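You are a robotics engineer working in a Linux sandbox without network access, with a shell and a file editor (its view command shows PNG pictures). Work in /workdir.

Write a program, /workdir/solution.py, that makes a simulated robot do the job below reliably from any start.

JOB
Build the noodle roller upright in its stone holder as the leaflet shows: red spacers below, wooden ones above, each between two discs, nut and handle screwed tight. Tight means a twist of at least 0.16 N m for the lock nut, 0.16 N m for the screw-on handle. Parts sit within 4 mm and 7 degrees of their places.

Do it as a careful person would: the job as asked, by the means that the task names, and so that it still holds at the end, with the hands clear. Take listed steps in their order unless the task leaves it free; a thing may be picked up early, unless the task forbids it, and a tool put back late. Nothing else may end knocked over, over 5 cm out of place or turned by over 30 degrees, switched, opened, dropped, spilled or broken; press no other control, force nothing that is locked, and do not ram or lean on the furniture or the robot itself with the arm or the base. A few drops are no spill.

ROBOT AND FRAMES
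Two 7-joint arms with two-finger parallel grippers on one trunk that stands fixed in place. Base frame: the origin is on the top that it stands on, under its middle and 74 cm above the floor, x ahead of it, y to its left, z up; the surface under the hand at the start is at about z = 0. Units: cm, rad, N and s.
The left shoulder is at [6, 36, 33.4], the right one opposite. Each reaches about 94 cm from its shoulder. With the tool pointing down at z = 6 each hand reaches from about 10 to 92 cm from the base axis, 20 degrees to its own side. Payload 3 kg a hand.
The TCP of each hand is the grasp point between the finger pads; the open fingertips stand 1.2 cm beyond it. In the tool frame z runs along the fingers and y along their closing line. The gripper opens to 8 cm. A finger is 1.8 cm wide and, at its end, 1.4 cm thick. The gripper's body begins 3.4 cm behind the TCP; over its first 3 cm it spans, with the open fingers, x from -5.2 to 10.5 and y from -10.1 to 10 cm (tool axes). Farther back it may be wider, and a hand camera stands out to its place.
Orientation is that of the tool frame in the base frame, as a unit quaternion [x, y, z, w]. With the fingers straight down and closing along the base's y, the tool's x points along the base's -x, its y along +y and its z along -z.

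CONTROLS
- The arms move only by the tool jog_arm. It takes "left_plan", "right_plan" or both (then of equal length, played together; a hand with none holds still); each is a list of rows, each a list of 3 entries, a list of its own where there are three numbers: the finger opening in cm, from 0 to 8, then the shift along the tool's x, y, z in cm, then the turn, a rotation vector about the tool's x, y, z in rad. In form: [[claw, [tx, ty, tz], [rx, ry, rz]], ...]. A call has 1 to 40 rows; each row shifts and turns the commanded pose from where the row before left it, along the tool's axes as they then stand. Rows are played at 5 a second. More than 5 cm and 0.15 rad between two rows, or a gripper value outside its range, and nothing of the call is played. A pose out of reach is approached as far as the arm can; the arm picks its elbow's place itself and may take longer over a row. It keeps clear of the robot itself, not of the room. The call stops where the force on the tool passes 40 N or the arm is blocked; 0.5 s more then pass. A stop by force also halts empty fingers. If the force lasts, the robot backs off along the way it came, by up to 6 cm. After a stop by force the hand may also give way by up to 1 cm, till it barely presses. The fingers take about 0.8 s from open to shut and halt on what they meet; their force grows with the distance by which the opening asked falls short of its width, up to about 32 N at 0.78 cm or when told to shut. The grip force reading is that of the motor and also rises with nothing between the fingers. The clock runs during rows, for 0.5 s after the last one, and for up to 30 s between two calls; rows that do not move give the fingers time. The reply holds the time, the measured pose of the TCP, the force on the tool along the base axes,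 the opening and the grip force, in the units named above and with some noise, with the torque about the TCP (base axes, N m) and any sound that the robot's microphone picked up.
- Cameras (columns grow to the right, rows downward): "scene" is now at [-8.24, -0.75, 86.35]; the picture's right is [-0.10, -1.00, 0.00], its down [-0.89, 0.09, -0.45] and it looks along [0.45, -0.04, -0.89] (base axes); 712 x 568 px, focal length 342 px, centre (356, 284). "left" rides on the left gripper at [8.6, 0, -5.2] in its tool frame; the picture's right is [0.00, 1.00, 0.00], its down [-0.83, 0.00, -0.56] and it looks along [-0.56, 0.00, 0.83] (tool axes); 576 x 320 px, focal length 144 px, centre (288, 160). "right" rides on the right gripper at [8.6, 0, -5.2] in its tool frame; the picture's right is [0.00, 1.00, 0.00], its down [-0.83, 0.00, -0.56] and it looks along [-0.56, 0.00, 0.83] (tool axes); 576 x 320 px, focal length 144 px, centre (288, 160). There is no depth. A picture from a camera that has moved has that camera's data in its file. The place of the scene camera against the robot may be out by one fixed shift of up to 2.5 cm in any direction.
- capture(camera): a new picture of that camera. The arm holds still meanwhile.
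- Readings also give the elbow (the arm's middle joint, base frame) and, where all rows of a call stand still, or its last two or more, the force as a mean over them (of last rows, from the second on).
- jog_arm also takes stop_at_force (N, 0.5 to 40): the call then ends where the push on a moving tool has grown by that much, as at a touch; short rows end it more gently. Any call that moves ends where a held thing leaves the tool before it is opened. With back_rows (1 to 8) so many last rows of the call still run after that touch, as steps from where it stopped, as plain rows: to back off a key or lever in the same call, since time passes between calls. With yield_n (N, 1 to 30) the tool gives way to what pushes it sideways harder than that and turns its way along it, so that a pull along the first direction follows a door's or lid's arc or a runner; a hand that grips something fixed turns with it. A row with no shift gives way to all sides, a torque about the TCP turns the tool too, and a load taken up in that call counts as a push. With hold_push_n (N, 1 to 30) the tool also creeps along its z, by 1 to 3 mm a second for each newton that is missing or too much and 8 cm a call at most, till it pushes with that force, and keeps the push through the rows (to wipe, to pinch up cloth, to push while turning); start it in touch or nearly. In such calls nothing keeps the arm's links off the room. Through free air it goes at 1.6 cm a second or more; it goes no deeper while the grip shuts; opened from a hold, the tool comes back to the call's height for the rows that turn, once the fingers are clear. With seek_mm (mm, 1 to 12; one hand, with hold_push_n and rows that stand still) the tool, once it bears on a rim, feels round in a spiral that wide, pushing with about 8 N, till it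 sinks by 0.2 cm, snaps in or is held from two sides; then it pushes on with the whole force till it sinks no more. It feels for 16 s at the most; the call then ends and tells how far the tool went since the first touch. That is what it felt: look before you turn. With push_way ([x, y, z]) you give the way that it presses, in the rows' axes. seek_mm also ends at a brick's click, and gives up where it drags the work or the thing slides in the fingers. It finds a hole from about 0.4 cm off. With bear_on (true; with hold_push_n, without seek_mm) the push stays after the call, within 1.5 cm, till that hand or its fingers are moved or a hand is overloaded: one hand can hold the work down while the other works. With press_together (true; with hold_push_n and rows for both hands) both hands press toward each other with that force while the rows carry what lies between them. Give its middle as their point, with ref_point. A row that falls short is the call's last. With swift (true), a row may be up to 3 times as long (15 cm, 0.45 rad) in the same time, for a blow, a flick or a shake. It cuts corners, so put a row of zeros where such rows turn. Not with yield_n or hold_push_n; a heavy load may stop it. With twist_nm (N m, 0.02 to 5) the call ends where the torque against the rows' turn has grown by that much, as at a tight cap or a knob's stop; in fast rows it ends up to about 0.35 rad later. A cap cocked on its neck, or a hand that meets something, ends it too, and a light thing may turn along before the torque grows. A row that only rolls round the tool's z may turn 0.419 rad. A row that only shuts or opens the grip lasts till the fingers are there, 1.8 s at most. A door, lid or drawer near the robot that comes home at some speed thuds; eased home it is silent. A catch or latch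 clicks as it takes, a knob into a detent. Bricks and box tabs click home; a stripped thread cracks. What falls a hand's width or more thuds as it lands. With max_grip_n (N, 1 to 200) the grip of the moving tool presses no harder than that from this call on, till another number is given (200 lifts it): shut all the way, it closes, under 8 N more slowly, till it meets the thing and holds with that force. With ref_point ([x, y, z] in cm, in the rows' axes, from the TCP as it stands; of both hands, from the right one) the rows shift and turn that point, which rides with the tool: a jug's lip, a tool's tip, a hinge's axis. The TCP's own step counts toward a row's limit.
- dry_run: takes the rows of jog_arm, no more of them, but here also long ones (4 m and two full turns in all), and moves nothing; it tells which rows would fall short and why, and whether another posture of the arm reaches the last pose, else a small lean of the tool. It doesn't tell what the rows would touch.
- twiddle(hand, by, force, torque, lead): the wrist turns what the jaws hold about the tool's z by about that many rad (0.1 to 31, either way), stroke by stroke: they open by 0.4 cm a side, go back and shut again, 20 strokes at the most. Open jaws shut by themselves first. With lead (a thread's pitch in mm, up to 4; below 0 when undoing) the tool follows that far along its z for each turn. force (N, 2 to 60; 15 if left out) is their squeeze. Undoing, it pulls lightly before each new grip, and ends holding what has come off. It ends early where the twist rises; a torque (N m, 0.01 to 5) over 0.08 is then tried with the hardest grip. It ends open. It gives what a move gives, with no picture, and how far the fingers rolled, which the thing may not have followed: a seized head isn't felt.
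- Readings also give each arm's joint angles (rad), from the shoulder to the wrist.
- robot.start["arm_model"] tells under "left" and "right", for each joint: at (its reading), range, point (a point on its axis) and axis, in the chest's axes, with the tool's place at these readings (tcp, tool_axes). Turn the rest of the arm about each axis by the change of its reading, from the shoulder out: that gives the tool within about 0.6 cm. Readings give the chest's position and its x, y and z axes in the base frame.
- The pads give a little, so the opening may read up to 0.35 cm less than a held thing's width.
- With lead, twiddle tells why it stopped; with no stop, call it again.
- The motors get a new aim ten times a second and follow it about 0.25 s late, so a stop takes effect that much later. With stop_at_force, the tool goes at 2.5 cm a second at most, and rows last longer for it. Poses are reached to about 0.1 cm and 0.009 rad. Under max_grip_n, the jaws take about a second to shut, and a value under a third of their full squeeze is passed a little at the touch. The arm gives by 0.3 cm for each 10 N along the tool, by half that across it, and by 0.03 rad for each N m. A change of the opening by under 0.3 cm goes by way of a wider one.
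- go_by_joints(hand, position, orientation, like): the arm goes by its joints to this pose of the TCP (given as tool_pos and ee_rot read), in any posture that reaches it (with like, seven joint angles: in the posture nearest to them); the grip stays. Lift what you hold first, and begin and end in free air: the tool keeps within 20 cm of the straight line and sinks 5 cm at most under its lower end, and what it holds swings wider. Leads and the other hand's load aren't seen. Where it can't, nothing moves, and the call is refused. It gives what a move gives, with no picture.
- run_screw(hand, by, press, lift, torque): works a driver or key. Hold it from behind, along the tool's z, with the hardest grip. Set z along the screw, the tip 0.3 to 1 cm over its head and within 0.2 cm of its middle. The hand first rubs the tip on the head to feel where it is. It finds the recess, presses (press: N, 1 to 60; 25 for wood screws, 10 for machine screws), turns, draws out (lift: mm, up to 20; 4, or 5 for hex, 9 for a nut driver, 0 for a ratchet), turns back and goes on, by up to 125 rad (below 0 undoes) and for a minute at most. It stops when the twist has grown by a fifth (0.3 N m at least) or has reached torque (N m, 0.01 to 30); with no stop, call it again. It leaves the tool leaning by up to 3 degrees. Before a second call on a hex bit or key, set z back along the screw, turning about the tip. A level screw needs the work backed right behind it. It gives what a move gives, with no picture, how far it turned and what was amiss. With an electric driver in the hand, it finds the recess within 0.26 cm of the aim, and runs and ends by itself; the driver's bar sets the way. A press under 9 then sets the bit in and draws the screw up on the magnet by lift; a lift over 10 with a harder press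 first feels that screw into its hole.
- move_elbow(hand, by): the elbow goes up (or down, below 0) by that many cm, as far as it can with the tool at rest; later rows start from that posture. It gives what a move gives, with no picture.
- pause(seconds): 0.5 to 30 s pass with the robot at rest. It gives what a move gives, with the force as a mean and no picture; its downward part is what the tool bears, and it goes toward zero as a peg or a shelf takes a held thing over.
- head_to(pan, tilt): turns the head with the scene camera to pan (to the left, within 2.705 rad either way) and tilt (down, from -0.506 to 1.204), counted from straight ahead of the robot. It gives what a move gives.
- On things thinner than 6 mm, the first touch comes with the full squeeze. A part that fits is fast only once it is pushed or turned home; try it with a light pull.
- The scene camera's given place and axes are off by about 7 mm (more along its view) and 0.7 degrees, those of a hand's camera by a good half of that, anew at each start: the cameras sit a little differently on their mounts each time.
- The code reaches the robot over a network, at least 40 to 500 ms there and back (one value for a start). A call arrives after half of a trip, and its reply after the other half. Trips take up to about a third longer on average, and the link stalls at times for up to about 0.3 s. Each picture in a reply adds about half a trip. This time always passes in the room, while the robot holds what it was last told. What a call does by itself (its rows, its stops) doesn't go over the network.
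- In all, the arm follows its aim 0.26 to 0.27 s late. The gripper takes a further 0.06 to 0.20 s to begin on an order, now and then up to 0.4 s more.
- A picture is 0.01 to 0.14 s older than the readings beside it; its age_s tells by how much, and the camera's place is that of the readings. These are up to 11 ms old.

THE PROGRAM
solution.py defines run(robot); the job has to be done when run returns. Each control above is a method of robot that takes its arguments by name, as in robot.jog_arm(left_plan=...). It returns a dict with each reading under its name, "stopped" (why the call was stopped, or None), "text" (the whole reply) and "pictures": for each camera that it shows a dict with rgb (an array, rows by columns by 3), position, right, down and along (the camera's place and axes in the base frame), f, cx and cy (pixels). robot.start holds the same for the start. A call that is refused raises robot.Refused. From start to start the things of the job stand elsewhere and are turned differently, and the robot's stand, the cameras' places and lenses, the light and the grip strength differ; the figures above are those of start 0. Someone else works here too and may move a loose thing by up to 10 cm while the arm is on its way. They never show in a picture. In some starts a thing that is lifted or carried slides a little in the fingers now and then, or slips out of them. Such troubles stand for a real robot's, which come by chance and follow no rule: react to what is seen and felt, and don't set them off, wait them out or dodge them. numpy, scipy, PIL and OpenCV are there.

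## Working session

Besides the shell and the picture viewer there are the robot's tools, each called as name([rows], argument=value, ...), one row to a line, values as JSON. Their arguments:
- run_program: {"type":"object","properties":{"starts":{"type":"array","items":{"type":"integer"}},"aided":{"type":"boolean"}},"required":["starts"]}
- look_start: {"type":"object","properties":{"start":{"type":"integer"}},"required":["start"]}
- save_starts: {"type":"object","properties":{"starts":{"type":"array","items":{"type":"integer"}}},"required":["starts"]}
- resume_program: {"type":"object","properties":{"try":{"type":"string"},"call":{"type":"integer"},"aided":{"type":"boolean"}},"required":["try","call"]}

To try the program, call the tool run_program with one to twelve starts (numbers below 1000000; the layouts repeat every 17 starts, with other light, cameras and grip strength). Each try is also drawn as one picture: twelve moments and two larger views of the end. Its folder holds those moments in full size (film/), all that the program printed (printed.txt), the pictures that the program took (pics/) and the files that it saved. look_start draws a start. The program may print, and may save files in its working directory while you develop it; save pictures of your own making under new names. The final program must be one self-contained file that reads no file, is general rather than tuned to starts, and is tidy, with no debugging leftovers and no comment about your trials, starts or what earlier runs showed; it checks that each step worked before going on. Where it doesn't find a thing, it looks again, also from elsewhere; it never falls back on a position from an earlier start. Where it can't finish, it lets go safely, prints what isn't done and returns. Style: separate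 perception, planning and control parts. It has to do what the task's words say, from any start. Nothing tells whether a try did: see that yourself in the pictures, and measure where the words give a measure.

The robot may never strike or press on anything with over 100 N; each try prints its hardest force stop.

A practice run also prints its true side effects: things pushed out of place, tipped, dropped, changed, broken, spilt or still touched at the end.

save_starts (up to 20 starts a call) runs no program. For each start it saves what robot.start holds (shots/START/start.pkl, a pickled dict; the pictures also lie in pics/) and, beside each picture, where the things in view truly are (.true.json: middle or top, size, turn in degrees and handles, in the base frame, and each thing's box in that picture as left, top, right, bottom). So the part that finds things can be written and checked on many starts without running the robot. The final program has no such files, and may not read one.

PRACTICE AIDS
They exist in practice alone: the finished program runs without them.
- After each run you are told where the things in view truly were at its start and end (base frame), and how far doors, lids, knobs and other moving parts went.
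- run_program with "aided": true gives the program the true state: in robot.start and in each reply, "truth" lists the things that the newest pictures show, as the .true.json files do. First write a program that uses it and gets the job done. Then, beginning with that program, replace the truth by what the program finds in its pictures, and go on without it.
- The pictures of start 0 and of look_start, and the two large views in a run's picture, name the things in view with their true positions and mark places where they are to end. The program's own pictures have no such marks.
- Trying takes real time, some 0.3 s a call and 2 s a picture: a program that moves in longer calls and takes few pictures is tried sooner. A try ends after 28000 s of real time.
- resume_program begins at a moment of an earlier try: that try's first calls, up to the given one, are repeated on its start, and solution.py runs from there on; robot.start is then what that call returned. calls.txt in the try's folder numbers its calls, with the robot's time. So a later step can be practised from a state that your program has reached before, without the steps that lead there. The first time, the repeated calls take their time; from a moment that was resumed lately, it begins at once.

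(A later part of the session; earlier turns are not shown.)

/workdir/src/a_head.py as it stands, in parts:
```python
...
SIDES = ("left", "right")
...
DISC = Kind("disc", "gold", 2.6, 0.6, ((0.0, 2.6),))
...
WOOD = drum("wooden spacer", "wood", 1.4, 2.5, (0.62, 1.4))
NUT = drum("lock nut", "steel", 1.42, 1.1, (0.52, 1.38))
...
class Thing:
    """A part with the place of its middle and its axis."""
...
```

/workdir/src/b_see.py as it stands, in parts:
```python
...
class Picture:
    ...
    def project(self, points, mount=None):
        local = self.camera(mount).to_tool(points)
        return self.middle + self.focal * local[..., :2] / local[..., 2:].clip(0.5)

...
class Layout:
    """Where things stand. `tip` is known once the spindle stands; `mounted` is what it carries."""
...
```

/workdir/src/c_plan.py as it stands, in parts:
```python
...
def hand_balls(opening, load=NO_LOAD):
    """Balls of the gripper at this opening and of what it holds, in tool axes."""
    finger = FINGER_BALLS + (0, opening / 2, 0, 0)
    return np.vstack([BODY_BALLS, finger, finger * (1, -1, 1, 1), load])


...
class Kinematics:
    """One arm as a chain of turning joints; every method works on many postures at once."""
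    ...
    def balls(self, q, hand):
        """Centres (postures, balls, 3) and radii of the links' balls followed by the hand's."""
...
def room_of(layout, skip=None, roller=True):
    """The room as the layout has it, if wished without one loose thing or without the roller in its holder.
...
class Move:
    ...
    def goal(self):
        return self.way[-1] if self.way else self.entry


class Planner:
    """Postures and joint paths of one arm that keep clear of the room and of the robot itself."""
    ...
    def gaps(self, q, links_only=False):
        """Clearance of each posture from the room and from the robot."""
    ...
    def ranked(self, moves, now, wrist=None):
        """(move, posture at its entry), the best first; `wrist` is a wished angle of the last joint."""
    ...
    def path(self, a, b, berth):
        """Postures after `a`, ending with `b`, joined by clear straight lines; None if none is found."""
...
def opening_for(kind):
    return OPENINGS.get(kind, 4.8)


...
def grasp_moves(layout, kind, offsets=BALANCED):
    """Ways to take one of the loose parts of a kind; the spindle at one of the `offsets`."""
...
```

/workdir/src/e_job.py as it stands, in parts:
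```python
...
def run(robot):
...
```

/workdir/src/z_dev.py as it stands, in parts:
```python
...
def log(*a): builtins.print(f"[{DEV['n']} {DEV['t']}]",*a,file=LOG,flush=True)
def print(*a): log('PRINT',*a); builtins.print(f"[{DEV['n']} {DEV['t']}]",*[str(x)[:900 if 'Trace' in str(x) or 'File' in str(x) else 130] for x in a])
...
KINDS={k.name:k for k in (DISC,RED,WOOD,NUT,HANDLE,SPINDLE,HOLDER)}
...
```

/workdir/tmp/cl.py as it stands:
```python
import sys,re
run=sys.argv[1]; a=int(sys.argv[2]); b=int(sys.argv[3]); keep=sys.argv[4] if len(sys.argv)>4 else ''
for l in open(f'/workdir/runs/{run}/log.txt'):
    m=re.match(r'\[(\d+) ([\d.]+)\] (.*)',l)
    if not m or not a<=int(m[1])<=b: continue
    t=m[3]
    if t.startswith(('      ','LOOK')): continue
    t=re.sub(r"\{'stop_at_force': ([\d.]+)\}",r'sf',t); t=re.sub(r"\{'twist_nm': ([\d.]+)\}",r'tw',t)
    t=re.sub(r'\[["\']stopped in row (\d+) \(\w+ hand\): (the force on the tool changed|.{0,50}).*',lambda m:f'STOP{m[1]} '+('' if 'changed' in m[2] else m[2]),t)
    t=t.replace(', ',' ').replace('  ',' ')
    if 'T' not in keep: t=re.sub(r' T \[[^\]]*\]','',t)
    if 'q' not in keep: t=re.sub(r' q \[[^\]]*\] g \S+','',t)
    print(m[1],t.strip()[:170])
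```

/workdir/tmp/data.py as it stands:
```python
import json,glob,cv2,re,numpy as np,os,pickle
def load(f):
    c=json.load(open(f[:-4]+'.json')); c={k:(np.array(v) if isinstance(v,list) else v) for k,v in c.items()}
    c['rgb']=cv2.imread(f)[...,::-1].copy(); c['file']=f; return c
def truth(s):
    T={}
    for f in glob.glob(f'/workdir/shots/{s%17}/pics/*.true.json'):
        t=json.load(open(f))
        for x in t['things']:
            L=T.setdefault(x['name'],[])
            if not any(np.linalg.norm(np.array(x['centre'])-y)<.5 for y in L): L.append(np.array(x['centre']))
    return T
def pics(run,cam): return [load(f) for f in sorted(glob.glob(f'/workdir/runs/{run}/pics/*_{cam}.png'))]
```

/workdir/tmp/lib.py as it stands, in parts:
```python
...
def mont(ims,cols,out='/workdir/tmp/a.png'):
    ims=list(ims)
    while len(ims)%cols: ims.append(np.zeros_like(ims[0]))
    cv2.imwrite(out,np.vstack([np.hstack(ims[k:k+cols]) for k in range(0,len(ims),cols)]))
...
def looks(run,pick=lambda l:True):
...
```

```bash
cd /workdir && python3 tmp/cl.py 020_start9 530 640 T | grep -v -E "TRAVEL|DRY" | cut -c1-140
```

```text
530 r go_  [40.77 -27.69 25.61] F [0.6 0.5 -0.2] T [0.0 0.01 0.02] w 6.81
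531 r go_  [36.48 -22.94 14.04] F [0.8 0.5 0.1] T [-0.04 -0.04 0.0] w 6.81
533 r go_  [40.0 -26.44 22.16] F [0.1 -1.1 0.1] T [0.01 0.02 -0.03] w 6.81
534 r go_  [42.02 -46.01 33.01] F [0.4 0.2 0.2] T [-0.01 -0.01 -0.02] w 6.81
535 SURVEY True 5.9s pics 2+8 missing {} holder [31.44 -8.57 2.5 ] [-43.95 62.09 16.81 25.19 26.5 ]
537 l jog 1 [42.0 36.01 33.0] F [-0.5 0.4 0.5] T [0.0 0.0 0.0] w 4.86
538 l go_  [49.88 36.82 21.19] F [0.4 -0.3 0.5] T [-0.02 -0.01 0.01] w 4.86
539 l go_  [29.04 41.13 7.75] F [-0.3 1.2 0.4] T [0.0 0.0 -0.03] w 4.86
540 l go_  [27.43 36.24 8.39] F [-0.7 -0.4 0.2] T [0.0 0.01 0.02] w 4.86
542 NEAR lock nut [27.37 36.32 0.55] moved [0.07 0.12 0. ] true[27.3 36.4 0.6] tilt 180 err[ 0.07 -0.08 -0.05]
543 l jog 2 [27.45 36.35 8.51] F [0.1 0.3 -0.6] T [0.02 0.0 -0.02] w 4.86
544 l jog 17 sf [27.37 36.4 1.53] F [-0.6 -0.4 0.5] T [0.02 0.03 0.03] w 4.86
545 l jog 2 [27.37 36.39 1.52] F [0.4 0.1 -0.2] T [-0.02 0.0 -0.02] w 2.83
546 l jog 5 [27.46 36.36 8.54] F [0.2 -0.7 0.6] T [-0.02 0.0 -0.02] w 2.83
547 l go_  [55.38 48.14 28.43] F [0.8 0.8 -0.8] T [0.01 0.01 -0.01] w 2.83
548 REFUSED go_by_joints left [50.07 17.72 42.39] it found no way there; nothing moved
549 REFUSED go_by_joints left [61.67 25.26 39.86] it found no way there; nothing moved
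550 l go_  [61.25 34.77 33.09] F [-0.2 0.8 -1.8] T [-0.03 -0.03 -0.05] w 2.83
551 l go_  [61.67 25.24 39.9] F [0.2 -0.4 -0.4] T [0.05 -0.02 0.0] w 2.83
552 l go_  [50.07 17.71 42.37] F [-0.5 -0.2 -0.3] T [-0.03 -0.05 0.0] w 2.83
553 l go_  [42.02 36.0 33.02] F [-1.1 0.2 -0.3] T [0.0 0.0 -0.03] w 2.83
554 r jog 1 [42.02 -46.02 33.0] F [-0.1 -0.5 -1.0] T [0.0 -0.04 0.03] w 5.04
555 r go_  [31.72 -29.63 16.34] F [-0.1 0.0 0.0] T [-0.01 -0.01 0.0] w 5.04
556 r go_  [33.51 -15.37 7.31] F [0.4 0.5 -0.2] T [0.0 -0.02 0.0] w 5.04
558 r jog 10 sf [32.1 -11.6 7.35] F [0.0 0.4 0.1] T [-0.02 0.0 0.01] w 5.04
559 r jog 2 [32.11 -11.61 7.35] F [-0.5 0.5 0.2] T [0.01 0.01 -0.02] w 5.04
560 r jog 6 sf [31.55 -9.78 7.21] F [0.0 0.0 0.8] T [0.02 0.01 0.01] w 5.04
561 r jog 2 [31.52 -9.74 7.37] F [0.0 -0.5 -0.7] T [0.03 -0.01 0.01] w 5.04
562 r jog 2 [31.75 -9.72 7.43] F [5.6 2.1 0.7] T [-0.02 -0.1 -0.07] w 2.53
563 l go_  [36.0 26.08 28.07] F [0.6 -0.4 -0.2] T [0.02 0.0 0.01] w 2.83
564 l go_  [39.77 9.63 23.13] F [-0.1 0.7 -1.3] T [-0.02 -0.02 0.0] w 2.83
565 l go_  [42.55 -6.93 38.64] F [-0.4 -0.1 -0.7] T [0.01 0.03 0.01] w 2.83
566 l go_  [31.23 -8.95 32.13] F [0.1 -0.4 -0.9] T [-0.02 0.04 0.01] w 2.83
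568 TIP [30.9 -8.8 27.4] moved [-0.29 0.17 0. ] ([31.2 -8.6 14.2] 1 -121.0)
569 l jog 2 [30.9 -8.79 29.9] F [0.5 0.3 -0.6] T [0.04 0.01 -0.02] w 2.83
570 l jog 2 [30.92 -8.79 29.79] F [0.0 0.4 -1.3] T [0.0 -0.02 -0.02] w 2.83
571 l jog 8 sf [30.92 -8.77 26.66] F [-0.3 0.8 -0.2] T [-0.01 0.0 0.03] w 2.83
572 l jog 3 [30.92 -8.77 26.66] F [0.2 -0.5 0.7] T [-0.01 -0.01 -0.02] w 4.81
573 l jog 14 sf [30.92 -8.79 32.07] F [-0.9 -1.0 0.3] T [-0.01 -0.01 0.01] w 4.81
574 l go_  [30.88 -8.79 33.54] F [0.4 -1.0 -0.3] T [-0.02 0.01 0.01] w 4.81
577 l jog 17 sf [30.88 -8.75 26.57] F [-0.1 -0.4 -0.3] T [0.01 0.03 0.0] w 4.81
578 l jog 2 [30.85 -8.8 26.55] F [0.4 0.7 0.2] T [0.04 -0.02 0.0] w 2.73
579 l jog 11 tw [30.89 -8.79 26.56] F [1.9 1.6 5.5] T [0.1 -0.04 0.04] w 2.73
580 l jog 2 [30.92 -8.82 26.59] F [-0.1 0.3 0.2] T [-0.01 0.0 -0.06] w 4.05
581 l jog 8 [30.97 -8.77 26.39] F [-0.1 0.4 0.3] T [0.02 0.0 -0.03] w 4.05
582 l jog 2 [30.87 -8.78 26.38] F [-0.1 0.0 0.0] T [0.02 -0.01 0.0] w 2.76
583 l jog 11 tw [30.95 -8.8 26.43] F [1.3 0.9 5.2] T [0.08 -0.03 -0.01] w 2.76
584 l jog 2 [30.96 -8.8 26.44] F [-0.2 0.6 0.6] T [-0.04 -0.03 0.01] w 3.95
585 l jog 8 [30.85 -8.8 26.24] F [-0.8 0.6 -0.4] T [0.02 -0.01 0.01] w 3.95
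586 l jog 2 [30.93 -8.83 26.38] F [0.4 0.0 0.6] T [0.0 -0.04 -0.05] w 3.95
587 l jog 2 [30.94 -8.83 26.38] F [-0.2 -0.3 -0.2] T [0.05 0.03 -0.01] w 2.74
588 l jog 11 tw [30.92 -8.72 26.43] F [0.4 -0.7 4.0] T [0.03 -0.09 0.02] w 2.74
589 l jog 2 [30.93 -8.72 26.31] F [0.5 0.4 0.7] T [0.01 0.0 -0.02] w 3.93
590 l jog 8 [30.93 -8.81 26.33] F [-0.9 0.6 0.3] T [0.02 0.01 0.01] w 3.93
591 l jog 2 [30.93 -8.8 26.33] F [0.2 -0.1 0.9] T [-0.02 -0.04 0.03] w 2.76
592 l jog 11 tw [30.98 -8.81 26.31] F [0.1 0.2 6.0] T [0.09 0.01 0.03] w 2.76
593 l jog 2 [31.02 -8.82 26.31] F [-0.9 0.1 -0.2] T [-0.03 0.01 -0.04] w 4.03
594 l jog 8 [30.91 -8.81 26.13] F [-0.9 0.3 0.7] T [0.04 -0.03 0.02] w 4.03
595 l jog 2 [30.92 -8.79 26.16] F [0.8 0.0 0.9] T [0.01 -0.02 -0.01] w 2.8
596 l jog 11 tw [30.93 -8.81 26.18] F [0.1 0.8 2.6] T [0.09 0.01 0.0] w 2.79
597 l jog 2 [30.85 -8.78 26.08] F [0.1 -0.3 0.2] T [0.0 -0.01 0.04] w 3.98
598 l jog 8 [30.95 -8.76 26.07] F [0.1 1.2 0.5] T [-0.05 0.01 -0.01] w 3.98
599 l jog 2 [30.94 -8.81 26.08] F [0.2 -0.1 -0.6] T [0.01 -0.01 0.01] w 2.81
600 l jog 11 tw [30.96 -8.73 26.11] F [0.5 1.0 2.1] T [0.07 -0.03 0.0] w 2.81
601 l jog 2 [30.95 -8.76 25.98] F [0.5 0.3 0.7] T [0.0 0.01 0.0] w 4.0
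602 l jog 8 [30.99 -8.8 26.06] F [-0.4 -0.4 -1.0] T [0.03 0.06 -0.06] w 4.0
603 l jog 2 [30.84 -8.77 26.21] F [-0.3 0.1 -0.6] T [0.02 0.0 0.02] w 4.0
604 l jog 2 [30.85 -8.76 26.22] F [-0.5 0.1 0.8] T [0.02 -0.01 0.02] w 2.76
605 l jog 11 tw [30.88 -8.76 26.26] F [0.8 0.3 3.1] T [0.02 -0.05 0.0] w 2.76
606 l jog 2 [30.78 -8.77 26.14] F [1.0 -0.4 -0.3] T [-0.03 0.05 0.02] w 3.97
607 l jog 8 [30.81 -8.76 26.19] F [0.4 0.8 -0.1] T [0.01 0.0 -0.01] w 3.97
608 l jog 2 [30.82 -8.75 26.19] F [0.6 1.0 0.4] T [-0.03 -0.01 0.0] w 2.78
609 l jog 11 tw [30.87 -8.74 26.26] F [1.1 0.0 3.9] T [0.02 -0.01 0.0] w 2.78
610 l jog 2 [30.81 -8.71 26.15] F [0.1 -0.2 -0.9] T [-0.02 0.01 -0.01] w 3.95
611 l jog 8 [30.88 -8.75 26.1] F [0.5 0.0 0.9] T [-0.01 0.06 -0.04] w 3.95
612 l jog 2 [30.83 -8.74 26.11] F [0.9 0.1 0.0] T [0.03 -0.01 0.01] w 2.77
613 l jog 11 tw [30.89 -8.72 26.14] F [1.1 -1.4 0.1] T [0.0 -0.01 0.02] w 2.77
614 l jog 2 [30.84 -8.7 26.14] F [-0.2 0.0 -0.6] T [0.0 0.0 -0.01] w 3.98
615 l jog 8 [30.78 -8.7 26.11] F [-0.8 -0.4 -0.1] T [0.02 -0.03 -0.01] w 3.98
616 l jog 2 [30.86 -8.83 26.11] F [-0.3 -0.6 0.2] T [-0.03 -0.01 0.0] w 3.98
617 l jog 2 [30.87 -8.82 26.11] F [0.3 1.2 0.1] T [0.03 -0.01 -0.03] w 2.78
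618 l jog 11 tw [30.99 -8.8 26.18] F [-0.5 0.2 0.7] T [0.02 -0.04 0.02] w 2.78
619 l jog 2 [30.99 -8.8 26.17] F [-0.6 -0.3 0.1] T [-0.02 0.02 -0.01] w 3.98
620 l jog 8 [30.96 -8.85 26.17] F [0.9 -0.3 0.5] T [0.0 0.04 0.0] w 3.98
621 l jog 2 [30.95 -8.87 26.18] F [0.6 -0.1 0.4] T [0.01 0.01 0.0] w 2.78
622 l jog 11 tw [30.89 -8.76 26.24] F [1.0 0.0 0.8] T [0.0 -0.05 -0.01] w 2.78
623 l jog 2 [30.88 -8.76 26.24] F [-0.8 0.8 0.0] T [-0.04 0.0 -0.01] w 4.0
624 l jog 8 [30.87 -8.84 26.34] F [0.0 -0.5 -0.3] T [-0.01 0.02 -0.03] w 4.0
625 l jog 2 [30.9 -8.73 26.08] F [0.1 0.1 -0.7] T [-0.01 0.0 -0.01] w 4.0
626 l jog 2 [30.9 -8.73 26.09] F [-0.2 0.6 0.4] T [-0.01 -0.02 0.0] w 2.77
627 l jog 11 tw [30.95 -8.77 26.13] F [1.3 -1.1 2.9] T [0.01 -0.06 0.01] w 2.77
628 l jog 2 [30.96 -8.75 26.0] F [0.5 -0.2 -0.1] T [-0.04 0.01 0.0] w 3.99
629 l jog 8 [30.9 -8.77 25.99] F [0.4 -0.5 -1.0] T [-0.01 0.01 -0.02] w 3.99
630 l jog 2 [30.9 -8.8 26.2] F [0.1 -0.3 0.7] T [0.0 -0.01 0.03] w 3.99
631 l jog 2 [30.9 -8.8 26.21] F [1.4 0.2 0.2] T [-0.02 0.01 0.0] w 2.77
632 l jog 11 tw [30.89 -8.82 26.25] F [1.3 -0.6 1.7] T [0.02 -0.05 0.02] w 2.77
633 l jog 2 [30.83 -8.8 26.15] F [0.9 0.2 -0.7] T [0.0 0.03 0.0] w 3.97
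634 l jog 8 [30.95 -8.77 26.23] F [-1.3 -0.5 0.8] T [-0.03 0.03 -0.03] w 3.97
635 l jog 2 [30.95 -8.76 26.24] F [0.4 0.3 0.9] T [-0.01 -0.01 0.02] w 2.77
636 l jog 11 tw [30.94 -8.84 26.26] F [1.5 1.0 3.4] T [0.05 -0.1 0.02] w 2.77
637 l jog 2 [30.85 -8.79 26.15] F [0.4 -0.7 0.6] T [0.01 -0.02 -0.02] w 3.95
638 l jog 8 [30.89 -8.76 26.15] F [0.9 0.6 0.4] T [-0.02 -0.02 0.01] w 3.95
639 l jog 2 [30.9 -8.75 26.15] F [0.4 0.8 -1.0] T [-0.01 0.03 0.02] w 2.83
640 l jog 11 tw [30.95 -8.73 26.22] F [0.9 -0.7 -0.2] T [-0.03 -0.04 0.0] w 2.83
```

View /workdir/runs/020_start9/film.png

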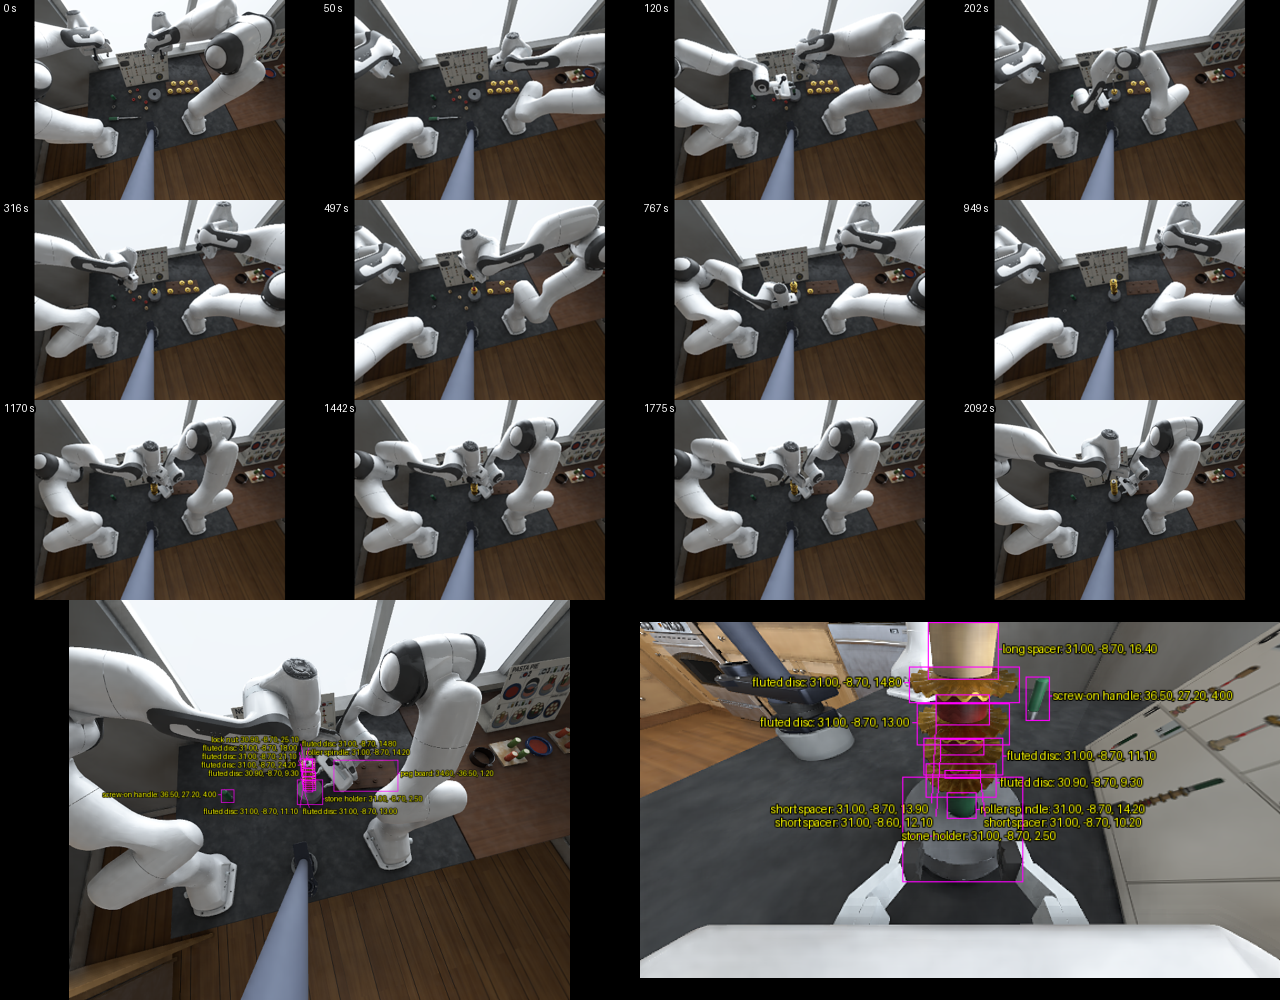

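```bash
cd /workdir/tmp && cat > v20.py <<'E'
from lib import *
def crop(P,pt,half,size=300,gain=1.6):
    c=P.project(np.array(pt)); k=size/2/half
    M=np.array([[k,0,size/2-k*c[0]],[0,k,size/2-k*c[1]]])
    im=cv2.warpAffine(np.ascontiguousarray(P.raw[...,::-1]),M,(size,size),flags=cv2.INTER_CUBIC)
    im=np.clip(im*gain,0,255).astype('u1'); cv2.putText(im,P.run[4:]+' '+str(P.l['n']),(2,12),0,.45,(0,255,255)); return im
if __name__=='__main__':
    ims=[]
    for P in looks('020_start9',lambda l:l['n'] in(497,542,452,457,568,576)):
        n=P.l['n']; pt={497:(29.3,28.8,.6),542:(27.3,36.4,.6)}.get(n,(31.4,-8.5,27.4))
        ims.append(crop(P,pt,22 if n in(497,542) else 60))
    for P in looks('020_start4',lambda l:l['n'] in(477,505)):
        ims.append(crop(P,{477:(35.9,24.3,.6),505:(36.5,-8.4,26.2)}[P.l['n']],22 if P.l['n']==477 else 40))
    mont(ims,4)
E
python3 v20.py
```

```text
(no output)
```

View /workdir/tmp/a.png

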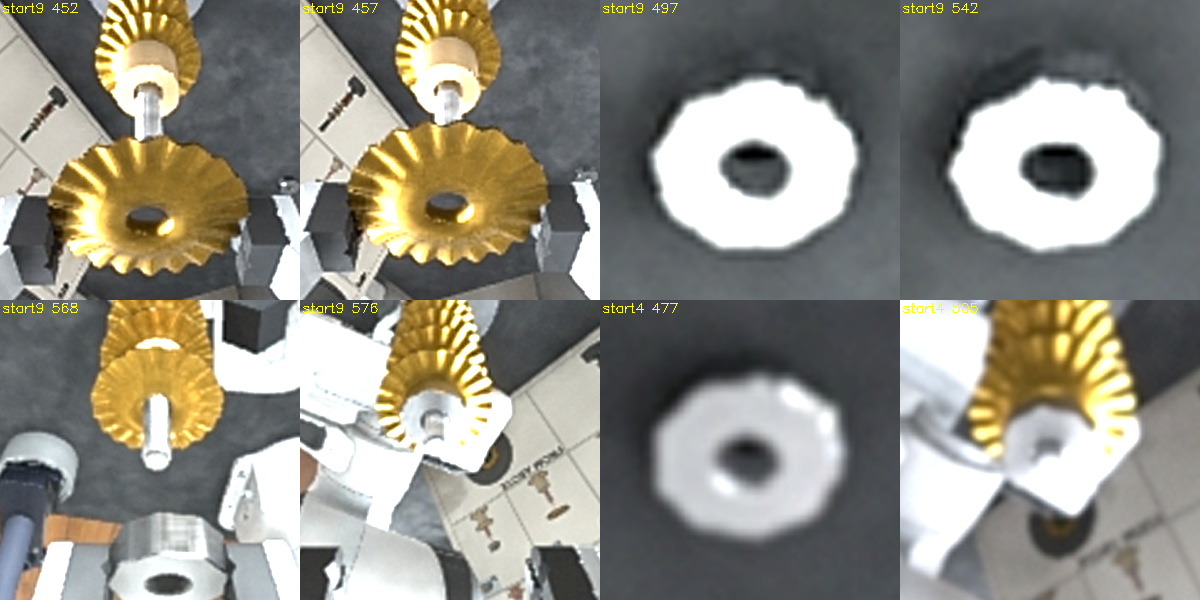

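```bash
cd /workdir && f(){ echo "== $1"; python3 tmp/cl.py 020_start$1 $2 $3 | grep -v -E "DRY every|TRAVEL" | cut -c1-150; grep -E "^\[[0-9]+ [0-9.]+\]  +(disc|red|wood|lock|handle|spin)" runs/020_start$1/log.txt | awk -v a=$3 -v b=$4 '{n=substr($1,2)+0; if(n>a&&n<=b)print}' | grep -v "tilt 0 " | cut -c1-150; }; f 2 122 125 170; f 8 216 220 260; f 8 258 266 300; f 11 176 181 215; f 11 303 312 350; f 11 478 484 520; f 11 515 522 560;
```

```text
== 2
122 NEAR red spacer [34.61 1.45 0.62] moved [0.03 0.  0. ] true[34.6 1.4 0.6] tilt 0 err[0.01 0.05 0.03]
123 l jog 2 [34.57 1.53 8.39] F [-0.5 0.3 -0.3] w 4.84
124 l jog 17 sf [34.63 1.54 1.37] F [-0.2 0.6 0.9] w 4.84
125 l jog 2 [34.63 1.54 1.37] F [0.0 -0.1 -0.1] w 0.0
125 PRINT Setback in part 2 of the stack (red spacer): the red spacer is not in the fingers
== 8
217 NEAR red spacer [47.25 1.  0.62] moved [-0.01 0.06 0. ] true[47.2 1.0 0.6] tilt 0 err[0.05 0.  0.03]
218 l jog 2 [47.33 0.94 8.44] F [-0.3 0.3 0.5] w 4.75
219 l jog 17 sf [47.27 0.96 1.52] F [-1.0 -1.2 0.4] w 4.75
220 l jog 2 [47.28 0.97 1.53] F [0.1 -0.1 -0.4] w 0.02
220 PRINT Setback in part 6 of the stack (red spacer): the red spacer is not in the fingers
== 8
258 l jog 17 sf [49.02 -6.16 8.5] F [0.1 -0.2 -0.5] w 4.78
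259 NEAR red spacer [49.02 -6.15 0.62] moved [-0.01 0.01 0. ] true[49.0 -6.1 0.6] tilt 0 err[ 0.02 -0.05 0.03]
260 l jog 2 [49.03 -6.16 8.51] F [-0.5 0.0 -0.2] w 4.78
261 l jog 17 sf [48.97 -6.15 1.57] F [-0.7 -0.3 -0.2] w 4.78
262 l jog 2 [48.89 -6.05 1.46] F [0.4 0.0 -0.5] w 4.78
263 l jog 2 [48.89 -6.05 1.46] F [0.3 -0.4 0.4] w 2.63
264 l jog 5 [48.89 -6.02 8.53] F [-0.4 -0.1 0.1] w 2.63
265 l go_  [49.23 2.51 31.22] F [-0.6 -0.2 0.4] w 2.63
266 l go_  [38.62 -6.9 32.96] F [-0.8 0.2 0.4] w 0.01 ['heard: thud' 'stopped (left hand): the held thing left the tool; the commanded pose is now the
266 PRINT Setback in part 6 of the stack (red spacer): the red spacer is not in the fingers
== 11
177 NEAR red spacer [ 14.9 -12.95  0.62] moved [0.04 0.01 0. ] true[14.8 -12.9 0.6] tilt 0 err[ 0.1 -0.05 0.03]
178 l jog 2 [14.92 -12.96 8.4] F [0.5 -0.3 -0.3] w 4.78
179 l jog 17 sf [14.9 -12.84 1.45] F [-0.2 -0.1 -0.1] w 4.78
180 l jog 2 [14.92 -13.03 1.35] F [0.1 -0.2 -0.1] w 4.78
181 l jog 2 [14.92 -13.03 1.35] F [-0.1 0.2 -0.4] w 0.0
181 PRINT Setback in part 4 of the stack (red spacer): the red spacer is not in the fingers
== 11
303 r jog 1 [42.0 -46.01 32.98] F [0.6 -0.5 0.4] w 6.8
304 r go_  [40.83 -54.0 16.92] F [0.5 0.0 0.3] w 6.8
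305 r go_  [41.05 -67.59 34.92] F [0.0 0.0 0.4] w 6.8
306 r go_  [39.24 -55.33 17.14] F [0.2 -0.6 0.1] w 6.8
307 r go_  [29.2 -41.31 9.68] F [0.1 -0.9 0.1] w 6.8
309 NEAR disc [ 28.11 -41.38  2.2 ] moved [-1.12 -0.07 0. ] true[29.2 -41.2 2.2] tilt 0 err[-1.09 -0.18 0. ]
310 r jog 2 [28.1 -41.4 9.73] F [0.0 -0.1 -0.3] w 6.8
311 r jog 17 sf [28.18 -41.39 2.66] F [0.5 0.0 0.0] w 6.8
312 r jog 2 [28.19 -41.4 2.71] F [-0.4 -0.5 2.1] w 2.52
312 PRINT Setback in part 7 of the stack (disc): the disc is not in the fingers
== 11
479 NEAR disc [ 30.21 -33.88  2.2 ] moved [0.04 0.04 0. ] true[30.1 -33.8 2.2] tilt 0 err[ 0.11 -0.08 0. ]
480 r jog 2 [30.21 -33.85 9.68] F [-0.1 -1.1 1.0] w 6.8
481 r jog 17 sf [30.39 -33.92 2.74] F [0.0 1.0 -0.2] w 6.8
482 r jog 2 [30.13 -33.86 2.62] F [-0.5 0.5 -0.4] w 6.8
483 r jog 2 [30.13 -33.87 2.61] F [0.2 0.6 -0.6] w 4.94
484 r jog 5 [30.0 -33.84 9.52] F [-0.1 0.0 0.6] w 0.0 STOP5 the held thing left the tool; the commanded pose i
484 PRINT Setback in part 11 of the stack (disc): the disc is not in the fingers
[513 976.6]        disc [ 30.25 -33.31   2.2 ]  true[30.3, -33.1, 2.4] tilt 29 err[-0.05 -0.21 -0.2 ]
== 11
515 r jog 1 [42.04 -45.99 33.04] F [0.5 0.1 -0.2] w 6.78
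516 r go_  [41.75 -60.11 21.39] F [0.6 -0.6 -0.4] w 6.78
517 r go_  [30.29 -33.27 9.68] F [0.2 0.1 0.4] w 6.78
519 NEAR disc [ 30.35 -33.51  2.2 ] moved [ 0.1 -0.2 0. ] true[30.3 -33.1 2.4] tilt 29 err[ 0.05 -0.41 -0.2 ]
520 r jog 2 [30.37 -33.42 9.68] F [-0.4 0.3 0.9] w 6.78
521 r jog 17 sf [30.27 -33.6 2.69] F [-0.1 -0.1 -1.1] w 6.78
522 r jog 2 [30.26 -33.6 2.67] F [-0.3 0.0 -0.3] w 2.08
522 PRINT Setback in part 11 of the stack (disc): the disc is not in the fingers
[554 1058.5]        disc [ 27.14 -30.74   0.3 ]  true[27.2, -30.4, 1.1] tilt 22 err[-0.06 -0.34 -0.8 ]
```

```bash
cd /workdir && f(){ echo "== $1"; python3 tmp/cl.py 020_start$1 $2 $3 | grep -v -E "DRY every|TRAVEL" | cut -c1-170; }; f 13 268 292; f 13 318 321;  f 13 348 380; f 6 468 470; grep -E "SURVEY" runs/020_start6/log.txt runs/020_start10/log.txt runs/020_start11/log.txt | cut -c1-130 | grep -v "missing {}"
```

```text
== 13
269 TIP [ 36.63 -18.56 27.4 ] moved [0.03 0.  0. ] ([36.5 -18.5 14.2] 0 -40.0)
270 r jog 2 [36.53 -18.57 29.14] F [-0.1 0.3 0.3] w 4.72
271 r jog 2 [36.66 -18.53 29.01] F [-0.4 -0.3 -0.6] w 4.72
272 r jog 2 [36.66 -18.53 29.01] F [-0.3 -0.7 -0.7] w 4.72
273 r jog 7 sf [36.54 -18.53 27.99] F [0.1 0.3 -0.5] w 4.65 STOP5
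274 r jog 2 [36.52 -18.52 28.98] F [-0.2 -0.2 -1.4] w 4.65
275 r jog 2 [36.55 -18.67 31.19] F [-0.5 0.5 -0.9] w 4.65
276 TIP [ 36.63 -18.53 27.4 ] moved [0.02 0.03 0. ] ([36.5 -18.5 14.2] 0 -39.0)
276 HELD disc [0.02 0.  0.49] [-0. 0. -1.] -> None true[36.1 -17.1 30.5] tilt 20 err[ 0.45 -1.58 0.2 ]
277 r jog 2 [36.64 -18.52 29.09] F [0.5 -0.5 -0.6] w 4.65
278 r jog 7 sf [36.72 -18.55 26.42] F [-0.2 0.5 -1.1] w 4.47
279 r jog 2 [36.72 -18.55 26.4] F [0.4 -0.7 0.2] w 4.49
280 r jog 21 sf [36.67 -18.16 25.88] F [0.5 -0.2 -0.4] w 4.47
281 r jog 22 sf [36.72 -18.16 19.28] F [0.9 0.6 -0.5] w 4.58 STOP15
282 r jog 2 [36.64 -18.14 19.77] F [0.3 0.3 -0.2] w 4.58
283 r jog 10 sf [36.73 -18.13 19.08] F [-0.4 0.1 -0.4] w 4.69 STOP4
284 r jog 2 [36.69 -18.09 19.48] F [0.2 0.4 -0.8] w 4.69
285 r jog 10 sf [36.67 -18.12 18.87] F [-0.2 0.3 -0.8] w 4.74 STOP4
286 r jog 2 [36.64 -18.2 19.19] F [-0.4 0.1 0.4] w 4.74
287 r jog 9 sf [36.72 -18.05 18.73] F [0.0 0.7 -1.0] w 4.81 STOP3
288 r jog 2 [36.64 -18.18 19.22] F [0.6 0.3 -0.5] w 4.81
289 r jog 3 [36.64 -18.17 19.22] F [0.0 -0.4 0.6] w 6.84
290 r jog 14 sf [35.24 -12.96 19.13] F [-0.5 0.6 -0.3] w 6.84
291 ONTOP disc False
292 r go_  [34.01 -9.01 27.87] F [0.0 0.2 0.1] w 6.84
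== 13
319 r go_  [42.0 -45.98 32.98] F [0.0 0.5 0.0] w 6.84
320 SURVEY True 7.9s pics 2+8 missing {} holder [ 36.55 -18.48  2.5 ] [-50.82 68.96 -1.02 43.02 26.5 ]
320 PRINT Setback in part 7 of the stack (disc): the disc has fallen beside the spindle
321 l jog 3 [42.0 36.01 32.94] F [0.0 -0.3 0.2] w 4.79
== 13
348 r jog 1 [42.05 -45.98 33.04] F [-0.1 0.5 0.3] w 6.84
349 r go_  [40.2 -37.88 22.28] F [0.5 -0.6 0.1] w 6.84
350 r go_  [39.19 -38.23 9.73] F [0.3 0.3 0.5] w 6.84
352 NEAR disc [ 39.16 -38.2  2.2 ] moved [-0.  0.02 0. ] true[39.1 -38.2 2.2] tilt 0 err[ 0.06 -0.  0. ]
353 r jog 2 [39.16 -38.24 9.69] F [0.3 0.2 -0.3] w 6.84
354 r jog 17 sf [39.24 -38.16 2.67] F [0.3 0.3 0.3] w 6.84
355 r jog 2 [39.24 -38.16 2.68] F [-0.5 -0.7 -0.1] w 5.04
356 r jog 5 [38.98 -38.16 9.85] F [0.5 0.3 -0.6] w 5.04
357 r go_  [38.05 -31.46 21.4] F [-0.4 -0.2 -0.7] w 5.04
358 r go_  [45.22 -26.6 34.01] F [-0.1 -0.2 -0.7] w 5.04
359 r go_  [36.61 -18.49 31.34] F [-0.2 -0.1 0.7] w 5.04
361 TIP [ 36.58 -18.47 27.4 ] moved [-0.05 0.1  0. ] ([36.5 -18.4 14.2] 0 -39.0)
362 r jog 2 [36.76 -18.36 29.1] F [0.1 0.8 -0.7] w 5.04
363 r jog 2 [36.57 -18.49 29.14] F [-0.1 -0.2 -1.1] w 5.04
364 r jog 2 [36.5 -18.36 28.99] F [0.1 -0.5 0.3] w 5.04
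365 r jog 7 sf [36.46 -18.4 26.32] F [0.7 0.0 0.1] w 5.04
366 r jog 2 [36.46 -18.4 26.31] F [-0.6 -0.4 -0.4] w 5.08
367 r jog 21 sf [36.39 -18.1 25.94] F [-0.2 1.1 -1.4] w 5.06
368 r jog 22 sf [36.32 -18.03 15.68] F [-0.1 0.9 -0.9] w 5.02
369 r jog 3 [36.32 -18.03 15.67] F [0.4 -0.2 0.3] w 6.84
370 r jog 14 sf [34.87 -12.74 15.57] F [-0.3 -0.3 0.7] w 6.84
371 ONTOP disc True
372 r go_  [35.47 -1.0 24.38] F [-0.3 -0.1 -0.3] w 6.84
373 r go_  [46.11 -17.34 40.37] F [0.2 0.0 0.1] w 6.84
374 r go_  [42.01 -46.0 33.0] F [0.1 0.4 -0.6] w 6.84
374 STEP part 8 of the stack (wooden spacer)
376 l jog 1 [41.96 36.03 32.97] F [0.2 -0.3 -0.4] w 4.79
377 l go_  [45.86 20.44 22.36] F [0.3 0.9 0.5] w 4.79
378 l go_  [42.8 -4.2 25.41] F [0.2 0.7 0.2] w 4.79
379 l go_  [43.08 -6.82 8.35] F [0.4 -1.1 0.2] w 4.79
== 6
468 r go_  [42.02 -45.94 32.98] F [0.1 0.1 -0.3] w 6.76
468 STEP screwing the lock nut tight
470 l jog 1 [42.03 36.01 32.95] F [0.1 -0.3 0.1] w 4.83
470 PRINT Setback in screwing the lock nut tight: no lock nut is within reach
```

```bash
cd /workdir && for r in runs/020_*; do echo "== $r"; awk '/STEP screwing/{s=1;print substr($0,1,60)} s&&/TIP/{print substr($0,1,110); t=1} t&&/stop_at_force.: 4.0/{print substr($0,1,85), (index($0,"stopped")?"STOP":"free")} /stop_at_force.: 15/{t=0}' $r/log.txt | sed "s/{'stop_at_force': 4.0}//" | grep -v STEP | sed 's/\[[0-9]* [0-9.]*\]//; s/ F .* \(STOP\|free\)/ \1/' | cut -c1-100; done 2>/dev/null | paste -s -d' ' | sed 's/== /\n/g; s/  */ /g; s/l jog [0-9]*//g' | cut -c1-620
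```

```text
runs/020_start1 TIP [36.5 -3.57 27.4 ] moved [-0.07 0. 0. ] ([36.6, -3.6, 14.2], 0, -119.0)  [36.54, -3.6, 27.0] STOP TIP [36.61 -3.53 27.4 ] moved [0.08 0.05 0. ] ([36.6, -3.6, 14.2], 0, -124.0)  [36.52, -3.65, 32.74] STOP 
runs/020_start10 TIP [36.69 -8.35 27.4 ] moved [0.08 0.07 0. ] ([36.6, -8.5, 14.2], 0, -94.0)  [36.64, -8.48, 27.08] STOP TIP [36.85 -8.4 27.4 ] moved [ 0.2 -0.01 0. ] ([36.6, -8.5, 14.2], 0, -93.0)  [36.78, -8.4, 32.78] STOP 
runs/020_start11 
runs/020_start13 TIP [ 36.72 -18.43 27.4 ] moved [ 0.15 -0.02 0. ] ([36.6, -18.5, 14.2], 0, -40.0)  [36.66, -18.51, 27.12] STOP TIP [ 36.36 -18.88 27.4 ] moved [-0.28 -0.46 0. ] ([36.6, -18.4, 14.2], 1, -47.0)  [36.3, -18.67, 33.34] STOP TIP [ 36.23 -18.86 27.4 ] moved [-0.13 0.02 0. ] ([36.6, -18.4, 14.2], 0, -47.0)  [36.17, -18.83, 33.34] STOP  [36.26, -18.79, 33.35] STOP  [36.2, -18.99, 33.33] STOP  [36.4, -18.99, 33.35] STOP  [36.07, -18.65, 33.35] STOP  [36.54, -18.44, 32.81] STOP 
runs/020_start14 TIP [36.68 -8.44 27.4 ] moved [0.07 0.05 0. ] ([36.6, -8.5, 14.2], 0, -101.0)  [36.69, -8.58, 27.0] STOP TIP [36.89 -8.58 27.4 ] moved [ 0.24 -0.11 0. ] ([36.7, -8.6, 14.2], 1, -101.0)  [36.83, -8.58, 32.8] STOP 
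runs/020_start2 TIP [ 36.45 -18.44 27.4 ] moved [-0.03 0.06 0. ] ([36.5, -18.5, 14.2], 0, -104.0)  [36.45, -18.56, 27.02] STOP TIP [ 36.46 -18.23 27.4 ] moved [-0. 0.23 0. ] ([36.5, -18.4, 14.2], 0, -105.0)  [36.37, -18.37, 32.85] STOP 
runs/020_start3 TIP [36.53 -8.48 27.4 ] moved [-0.02 0.01 0. ] ([36.6, -8.5, 14.2], 0, -30.0)  [36.52, -8.44, 27.11] STOP TIP [36.43 -8.36 27.4 ] moved [-0.11 0.12 0. ] ([36.5, -8.4, 14.2], 0, -27.0)  [36.51, -8.42, 32.86] STOP 
runs/020_start4 TIP [36.52 -8.38 27.4 ] moved [ 0.07 -0.03 0. ] ([36.5, -8.4, 14.2], 0, -128.0)  [36.54, -8.37, 27.03] STOP 
runs/020_start5 
runs/020_start6 TIP [36.44 -8.43 27.4 ] moved [-0.02 0.08 0. ] ([36.4, -8.5, 14.2], 0, -146.0)  [36.48, -8.47, 27.06] STOP TIP [36.5 -8.59 27.4 ] moved [ 0.06 -0.12 0. ] ([36.5, -8.5, 14.2], 0, -140.0)  [36.37, -8.57, 32.78] STOP 
runs/020_start8 TIP [36.6 -8.47 27.4 ] moved [0.03 0.13 0. ] ([36.6, -8.5, 14.2], 0, -77.0)  [36.69, -8.49, 27.24] STOP TIP [36.78 -8.43 27.4 ] moved [0.19 0.11 0. ] ([36.6, -8.5, 14.2], 0, -78.0)  [36.64, -8.55, 32.86] STOP 
runs/020_start9 TIP [30.9 -8.8 27.4] moved [-0.29 0.17 0. ] ([31.2, -8.6, 14.2], 1, -121.0)  [30.92, -8.77, 26.66] free
```

```bash
cd /workdir/tmp && cat > rp.py <<'E'
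from pl import *
import re
def state(run,n):
    S=pickle.load(open(f'/workdir/runs/{run}/state{n}.pkl','rb')); un=lambda t: t and Thing(KINDS[t[0]],np.array(t[1]),np.array(t[2]))
    L=Layout(S['leaflet'],un(S['holder']),[un(t) for t in S['loose']],S['tip'],[KINDS[k] for k in S['mounted']])
    K={d:Kinematics(S['start'],d) for d in SIDES}; Q={}
    for l in open(f'/workdir/runs/{run}/log.txt'):
        m=re.match(r'\[(\d+) .*?\]\s+([lr]) (go_|jog).* q \[([^\]]*)\]',l)
        if m and int(m[1])<=n: Q['left' if m[2]=='l' else 'right']=np.array(m[4].split(),float)
    return L,K,Q
rng=np.random.default_rng(1)
def planner(L,K,Q,d,w):
    o=SIDES[d=='left']; c,r=K[o].balls(Q[o][None],hand_balls(8.))
    return Planner(K[d],room_of(L),hand_balls(w),(c[0],r),rng)
def report(L,K,Q,kind,moves=None):
    moves=grasp_moves(L,kind) if moves is None else moves
    print(kind.name,[t.centre for t in L.loose if t.kind is kind],'tip',L.tip,'leaflet',L.leaflet[1],'moves',len(moves),sorted(round(m.cost,1) for m in moves)[:8])
    for d in SIDES:
        P=planner(L,K,Q,d,opening_for(kind)); t=time.time(); R=P.ranked(moves,Q[d])
        ok=[bool(P.path(Q[d],q,5.) or P.path(Q[d],q,2.5)) for m,q in R[:12]]
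        print('  ',d,'ranked',len(R),'paths',np.array(ok,int),round(time.time()-t,1))
        for m,q in R[:3]: print('      ',round(m.cost,1),'lean',round(m.goal.R[2,0],2),'rise',round(m.entry.p[2]-m.goal.p[2]),np.ravel(P.gaps(q[None])),q)
if __name__=='__main__':
    for run,step,kind in (('020_start6','screwing the lock',NUT),('020_start10','part 12',WOOD),('020_start11','part 12',WOOD),('020_start5','part 13',DISC)):
        n=[int(l[1:].split()[0]) for l in open(f'/workdir/runs/{run}/log.txt') if 'STEP '+step in l][0]
        print(run,n); report(*state(run,n),kind)
E
python3 rp.py; cd ..; python3 tmp/cl.py 020_start5 505 518 q | cut -c1-250;  python3 tmp/cl.py 020_start5 294 302 q | cut -c1-250
```

```text
020_start6 468
lock nut [array([ 7.1 , 27.56,  0.55])] tip [36.45 -8.51 27.4 ] leaflet [-51.44  69.57   4.62  37.38  26.5 ] moves 108 [0.0, 0.0, 0.0, 0.0, 0.0, 0.0, 0.0, 0.0]
   left ranked 0 paths [] 0.2
   right ranked 0 paths [] 0.4
020_start10 391
wooden spacer [array([46.7,  6.8,  1.4])] tip [36.6  -8.43 27.4 ] leaflet [-43.84  61.97   8.72  33.28  26.5 ] moves 0 []
   left ranked 0 paths [] 0.0
   right ranked 0 paths [] 0.0
020_start11 582
wooden spacer [array([ 44.01, -12.93,   1.25])] tip [ 31.62 -13.59  27.4 ] leaflet [-44.77  62.91   6.74  35.26  26.5 ] moves 0 []
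   left ranked 0 paths [] 0.0
   right ranked 0 paths [] 0.0
020_start5 508
disc [array([ 19.59, -37.67,   2.2 ])] tip [36.46 -8.49 27.4 ] leaflet [-44.57  62.71  11.2   30.8   26.5 ] moves 180 [0.0, 0.0, 0.0, 0.0, 0.0, 0.0, 0.0, 0.0]
   left ranked 4 paths [1 1 1 1] 0.5
       1.5 lean -0.3 rise 7 [6.03 1.63] [ 0.94  0.96  0.54  1.39 -0.2   0.81 -1.24]
       2.1 lean -0.3 rise 14 [8.57 1.52] [ 0.77  1.13  0.96  1.14 -0.57  1.26 -1.57]
       3.5 lean -0.3 rise 7 [4.27 3.26] [ 0.76  1.09  0.81  1.37 -0.54  0.87 -1.07]
   right ranked 2 paths [1 1] 0.7
       1.5 lean -0.3 rise 7 [6.05 1.97] [-0.92  0.26  0.96  2.82  2.74 -0.51  0.45]
       1.5 lean -0.3 rise 7 [6.05 1.6 ] [ 1.26  0.39 -1.32  2.85 -2.68 -0.49 -1.04]
505 l jog 14 sf [36.51 -8.43 31.29] F [-0.1 0.0 0.5] w 4.76 q [-0.59 -0.18 1.52 2.12 0.21 1.04 0.55] g 0.1
506 ONTOP wooden spacer True
507 l go_  [47.38 8.31 47.83] F [1.0 0.3 0.1] w 4.76 q [-0.25 -0.5  0.72 2.13 0.26 1.13 -0.69] g 0.0
508 l go_  [41.95 36.04 33.01] F [0.4 0.3 0.1] w 4.76 q [ 0.02 -0.59 -0.02 2.64 -0.01 1.09 -1.91] g 0.1
508 TRAVEL left 0.2s of 9 cost 0.0 q [ 0.02 -0.59 -0.02 2.64 -0.01 1.09 -1.91]
508 STEP part 13 of the stack (disc)
510 r jog 1 [42.06 -46.0 32.94] F [0.9 -0.6 0.2] w 6.84 q [-2.06 1.28 2.12 2.51 -0.96 1.63 -1.19] g 0.0
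511 r go_  [33.74 -93.6 39.19] F [-0.8 0.2 -0.8] w 6.84 q [-2.52 0.67 1.48 1.89 0.04 0.87 -1.24] g 0.0
512 r go_  [56.25 -66.6 26.81] F [-0.1 -0.5 -0.4] w 6.84 q [-1.46 0.11 0.98 2.32 1.29 0.21 -0.77] g 0.0
513 r go_  [34.56 -47.12 25.88] F [0.1 -0.5 0.1] w 6.84 q [-0.48 -0.42 0.57 2.76 2.5 -0.48 -0.26] g 0.0
514 r go_  [19.73 -37.6 9.64] F [0.5 -0.3 0.0] w 6.84 q [-0.41 0.17 0.64 2.85 2.73 -0.48 0.11] g 0.1
515 DRY every row is in reach
515 TRAVEL right 1.3s of 180 cost 3.5 q [-0.41 0.17 0.64 2.85 2.73 -0.48 0.11]
516 NEAR disc [ 19.52 -37.75  2.2 ] moved [-0.07 -0.08 0. ] true[19.7 -37.8 2.2] tilt 0 err[-0.18 0.05 0. ]
517 r jog 2 [19.69 -37.7 9.66] F [0.4 -0.3 0.6] w 6.84 q [-0.42 0.17 0.64 2.85 2.73 -0.47 0.11] g 0.1
518 r jog 17 sf [19.68 -37.68 9.1] F [0.7 -0.2 0.2] w 6.84 q [-0.39 0.19 0.63 2.85 2.69 -0.46 0.15] g 0.1 ["right hand out of reach approached as far as the arm can: row 2 (r
518 PRINT Setback in part 13 of the stack (disc): the fingers did not get round the disc
294 r go_  [38.21 -24.78 24.11] F [0.3 0.8 -0.5] w 6.79 q [ 0.15 -0.52 0.08 2.84 0.45 0.85 -1.53] g 0.1
295 r go_  [40.46 -32.1 15.83] F [0.4 0.1 0.8] w 6.79 q [-0.29 -0.31 0.46 2.94 1.53 0.45 -0.98] g 0.0
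296 REFUSED go_by_joints right [ 19.93 -21.35  9.69] it found no way there; nothing moved
297 r go_  [34.48 -28.83 9.07] F [0.3 0.7 -0.5] w 6.79 q [-0.36 0.  0.84 2.86 2.15 0.03 -1.23] g 0.1
298 REFUSED go_by_joints right [ 19.93 -21.35  9.69] it found no way there; nothing moved
299 r jog 9 [20.21 -21.56 9.68] F [-0.7 0.1 1.5] w 6.79 q [-0.67 0.37 1.52 2.83 2.49 -0.39 -1.15] g 0.0 ["right hand out of reach approached as far as the arm can: row 8 (row
300 DRY every row is in reach
300 TRAVEL right 0.6s of 720 cost 0.75 q [-0.67 0.37 1.52 2.83 2.49 -0.39 -1.15]
301 NEAR disc [ 18.78 -21.85  2.2 ] moved [-1.09 -0.53 0. ] true[20.0 -21.4 2.2] tilt 0 err[-1.22 -0.45 0. ]
302 r jog 2 [20.25 -21.57 9.67] F [-0.8 -0.3 0.2] w 6.79 q [-0.67 0.38 1.52 2.83 2.49 -0.39 -1.15] g 0.0 ["right hand out of reach approached as far as the arm can: row 1 (ro
302 PRINT Setback in part 7 of the stack (disc): the fingers did not get round the disc
```

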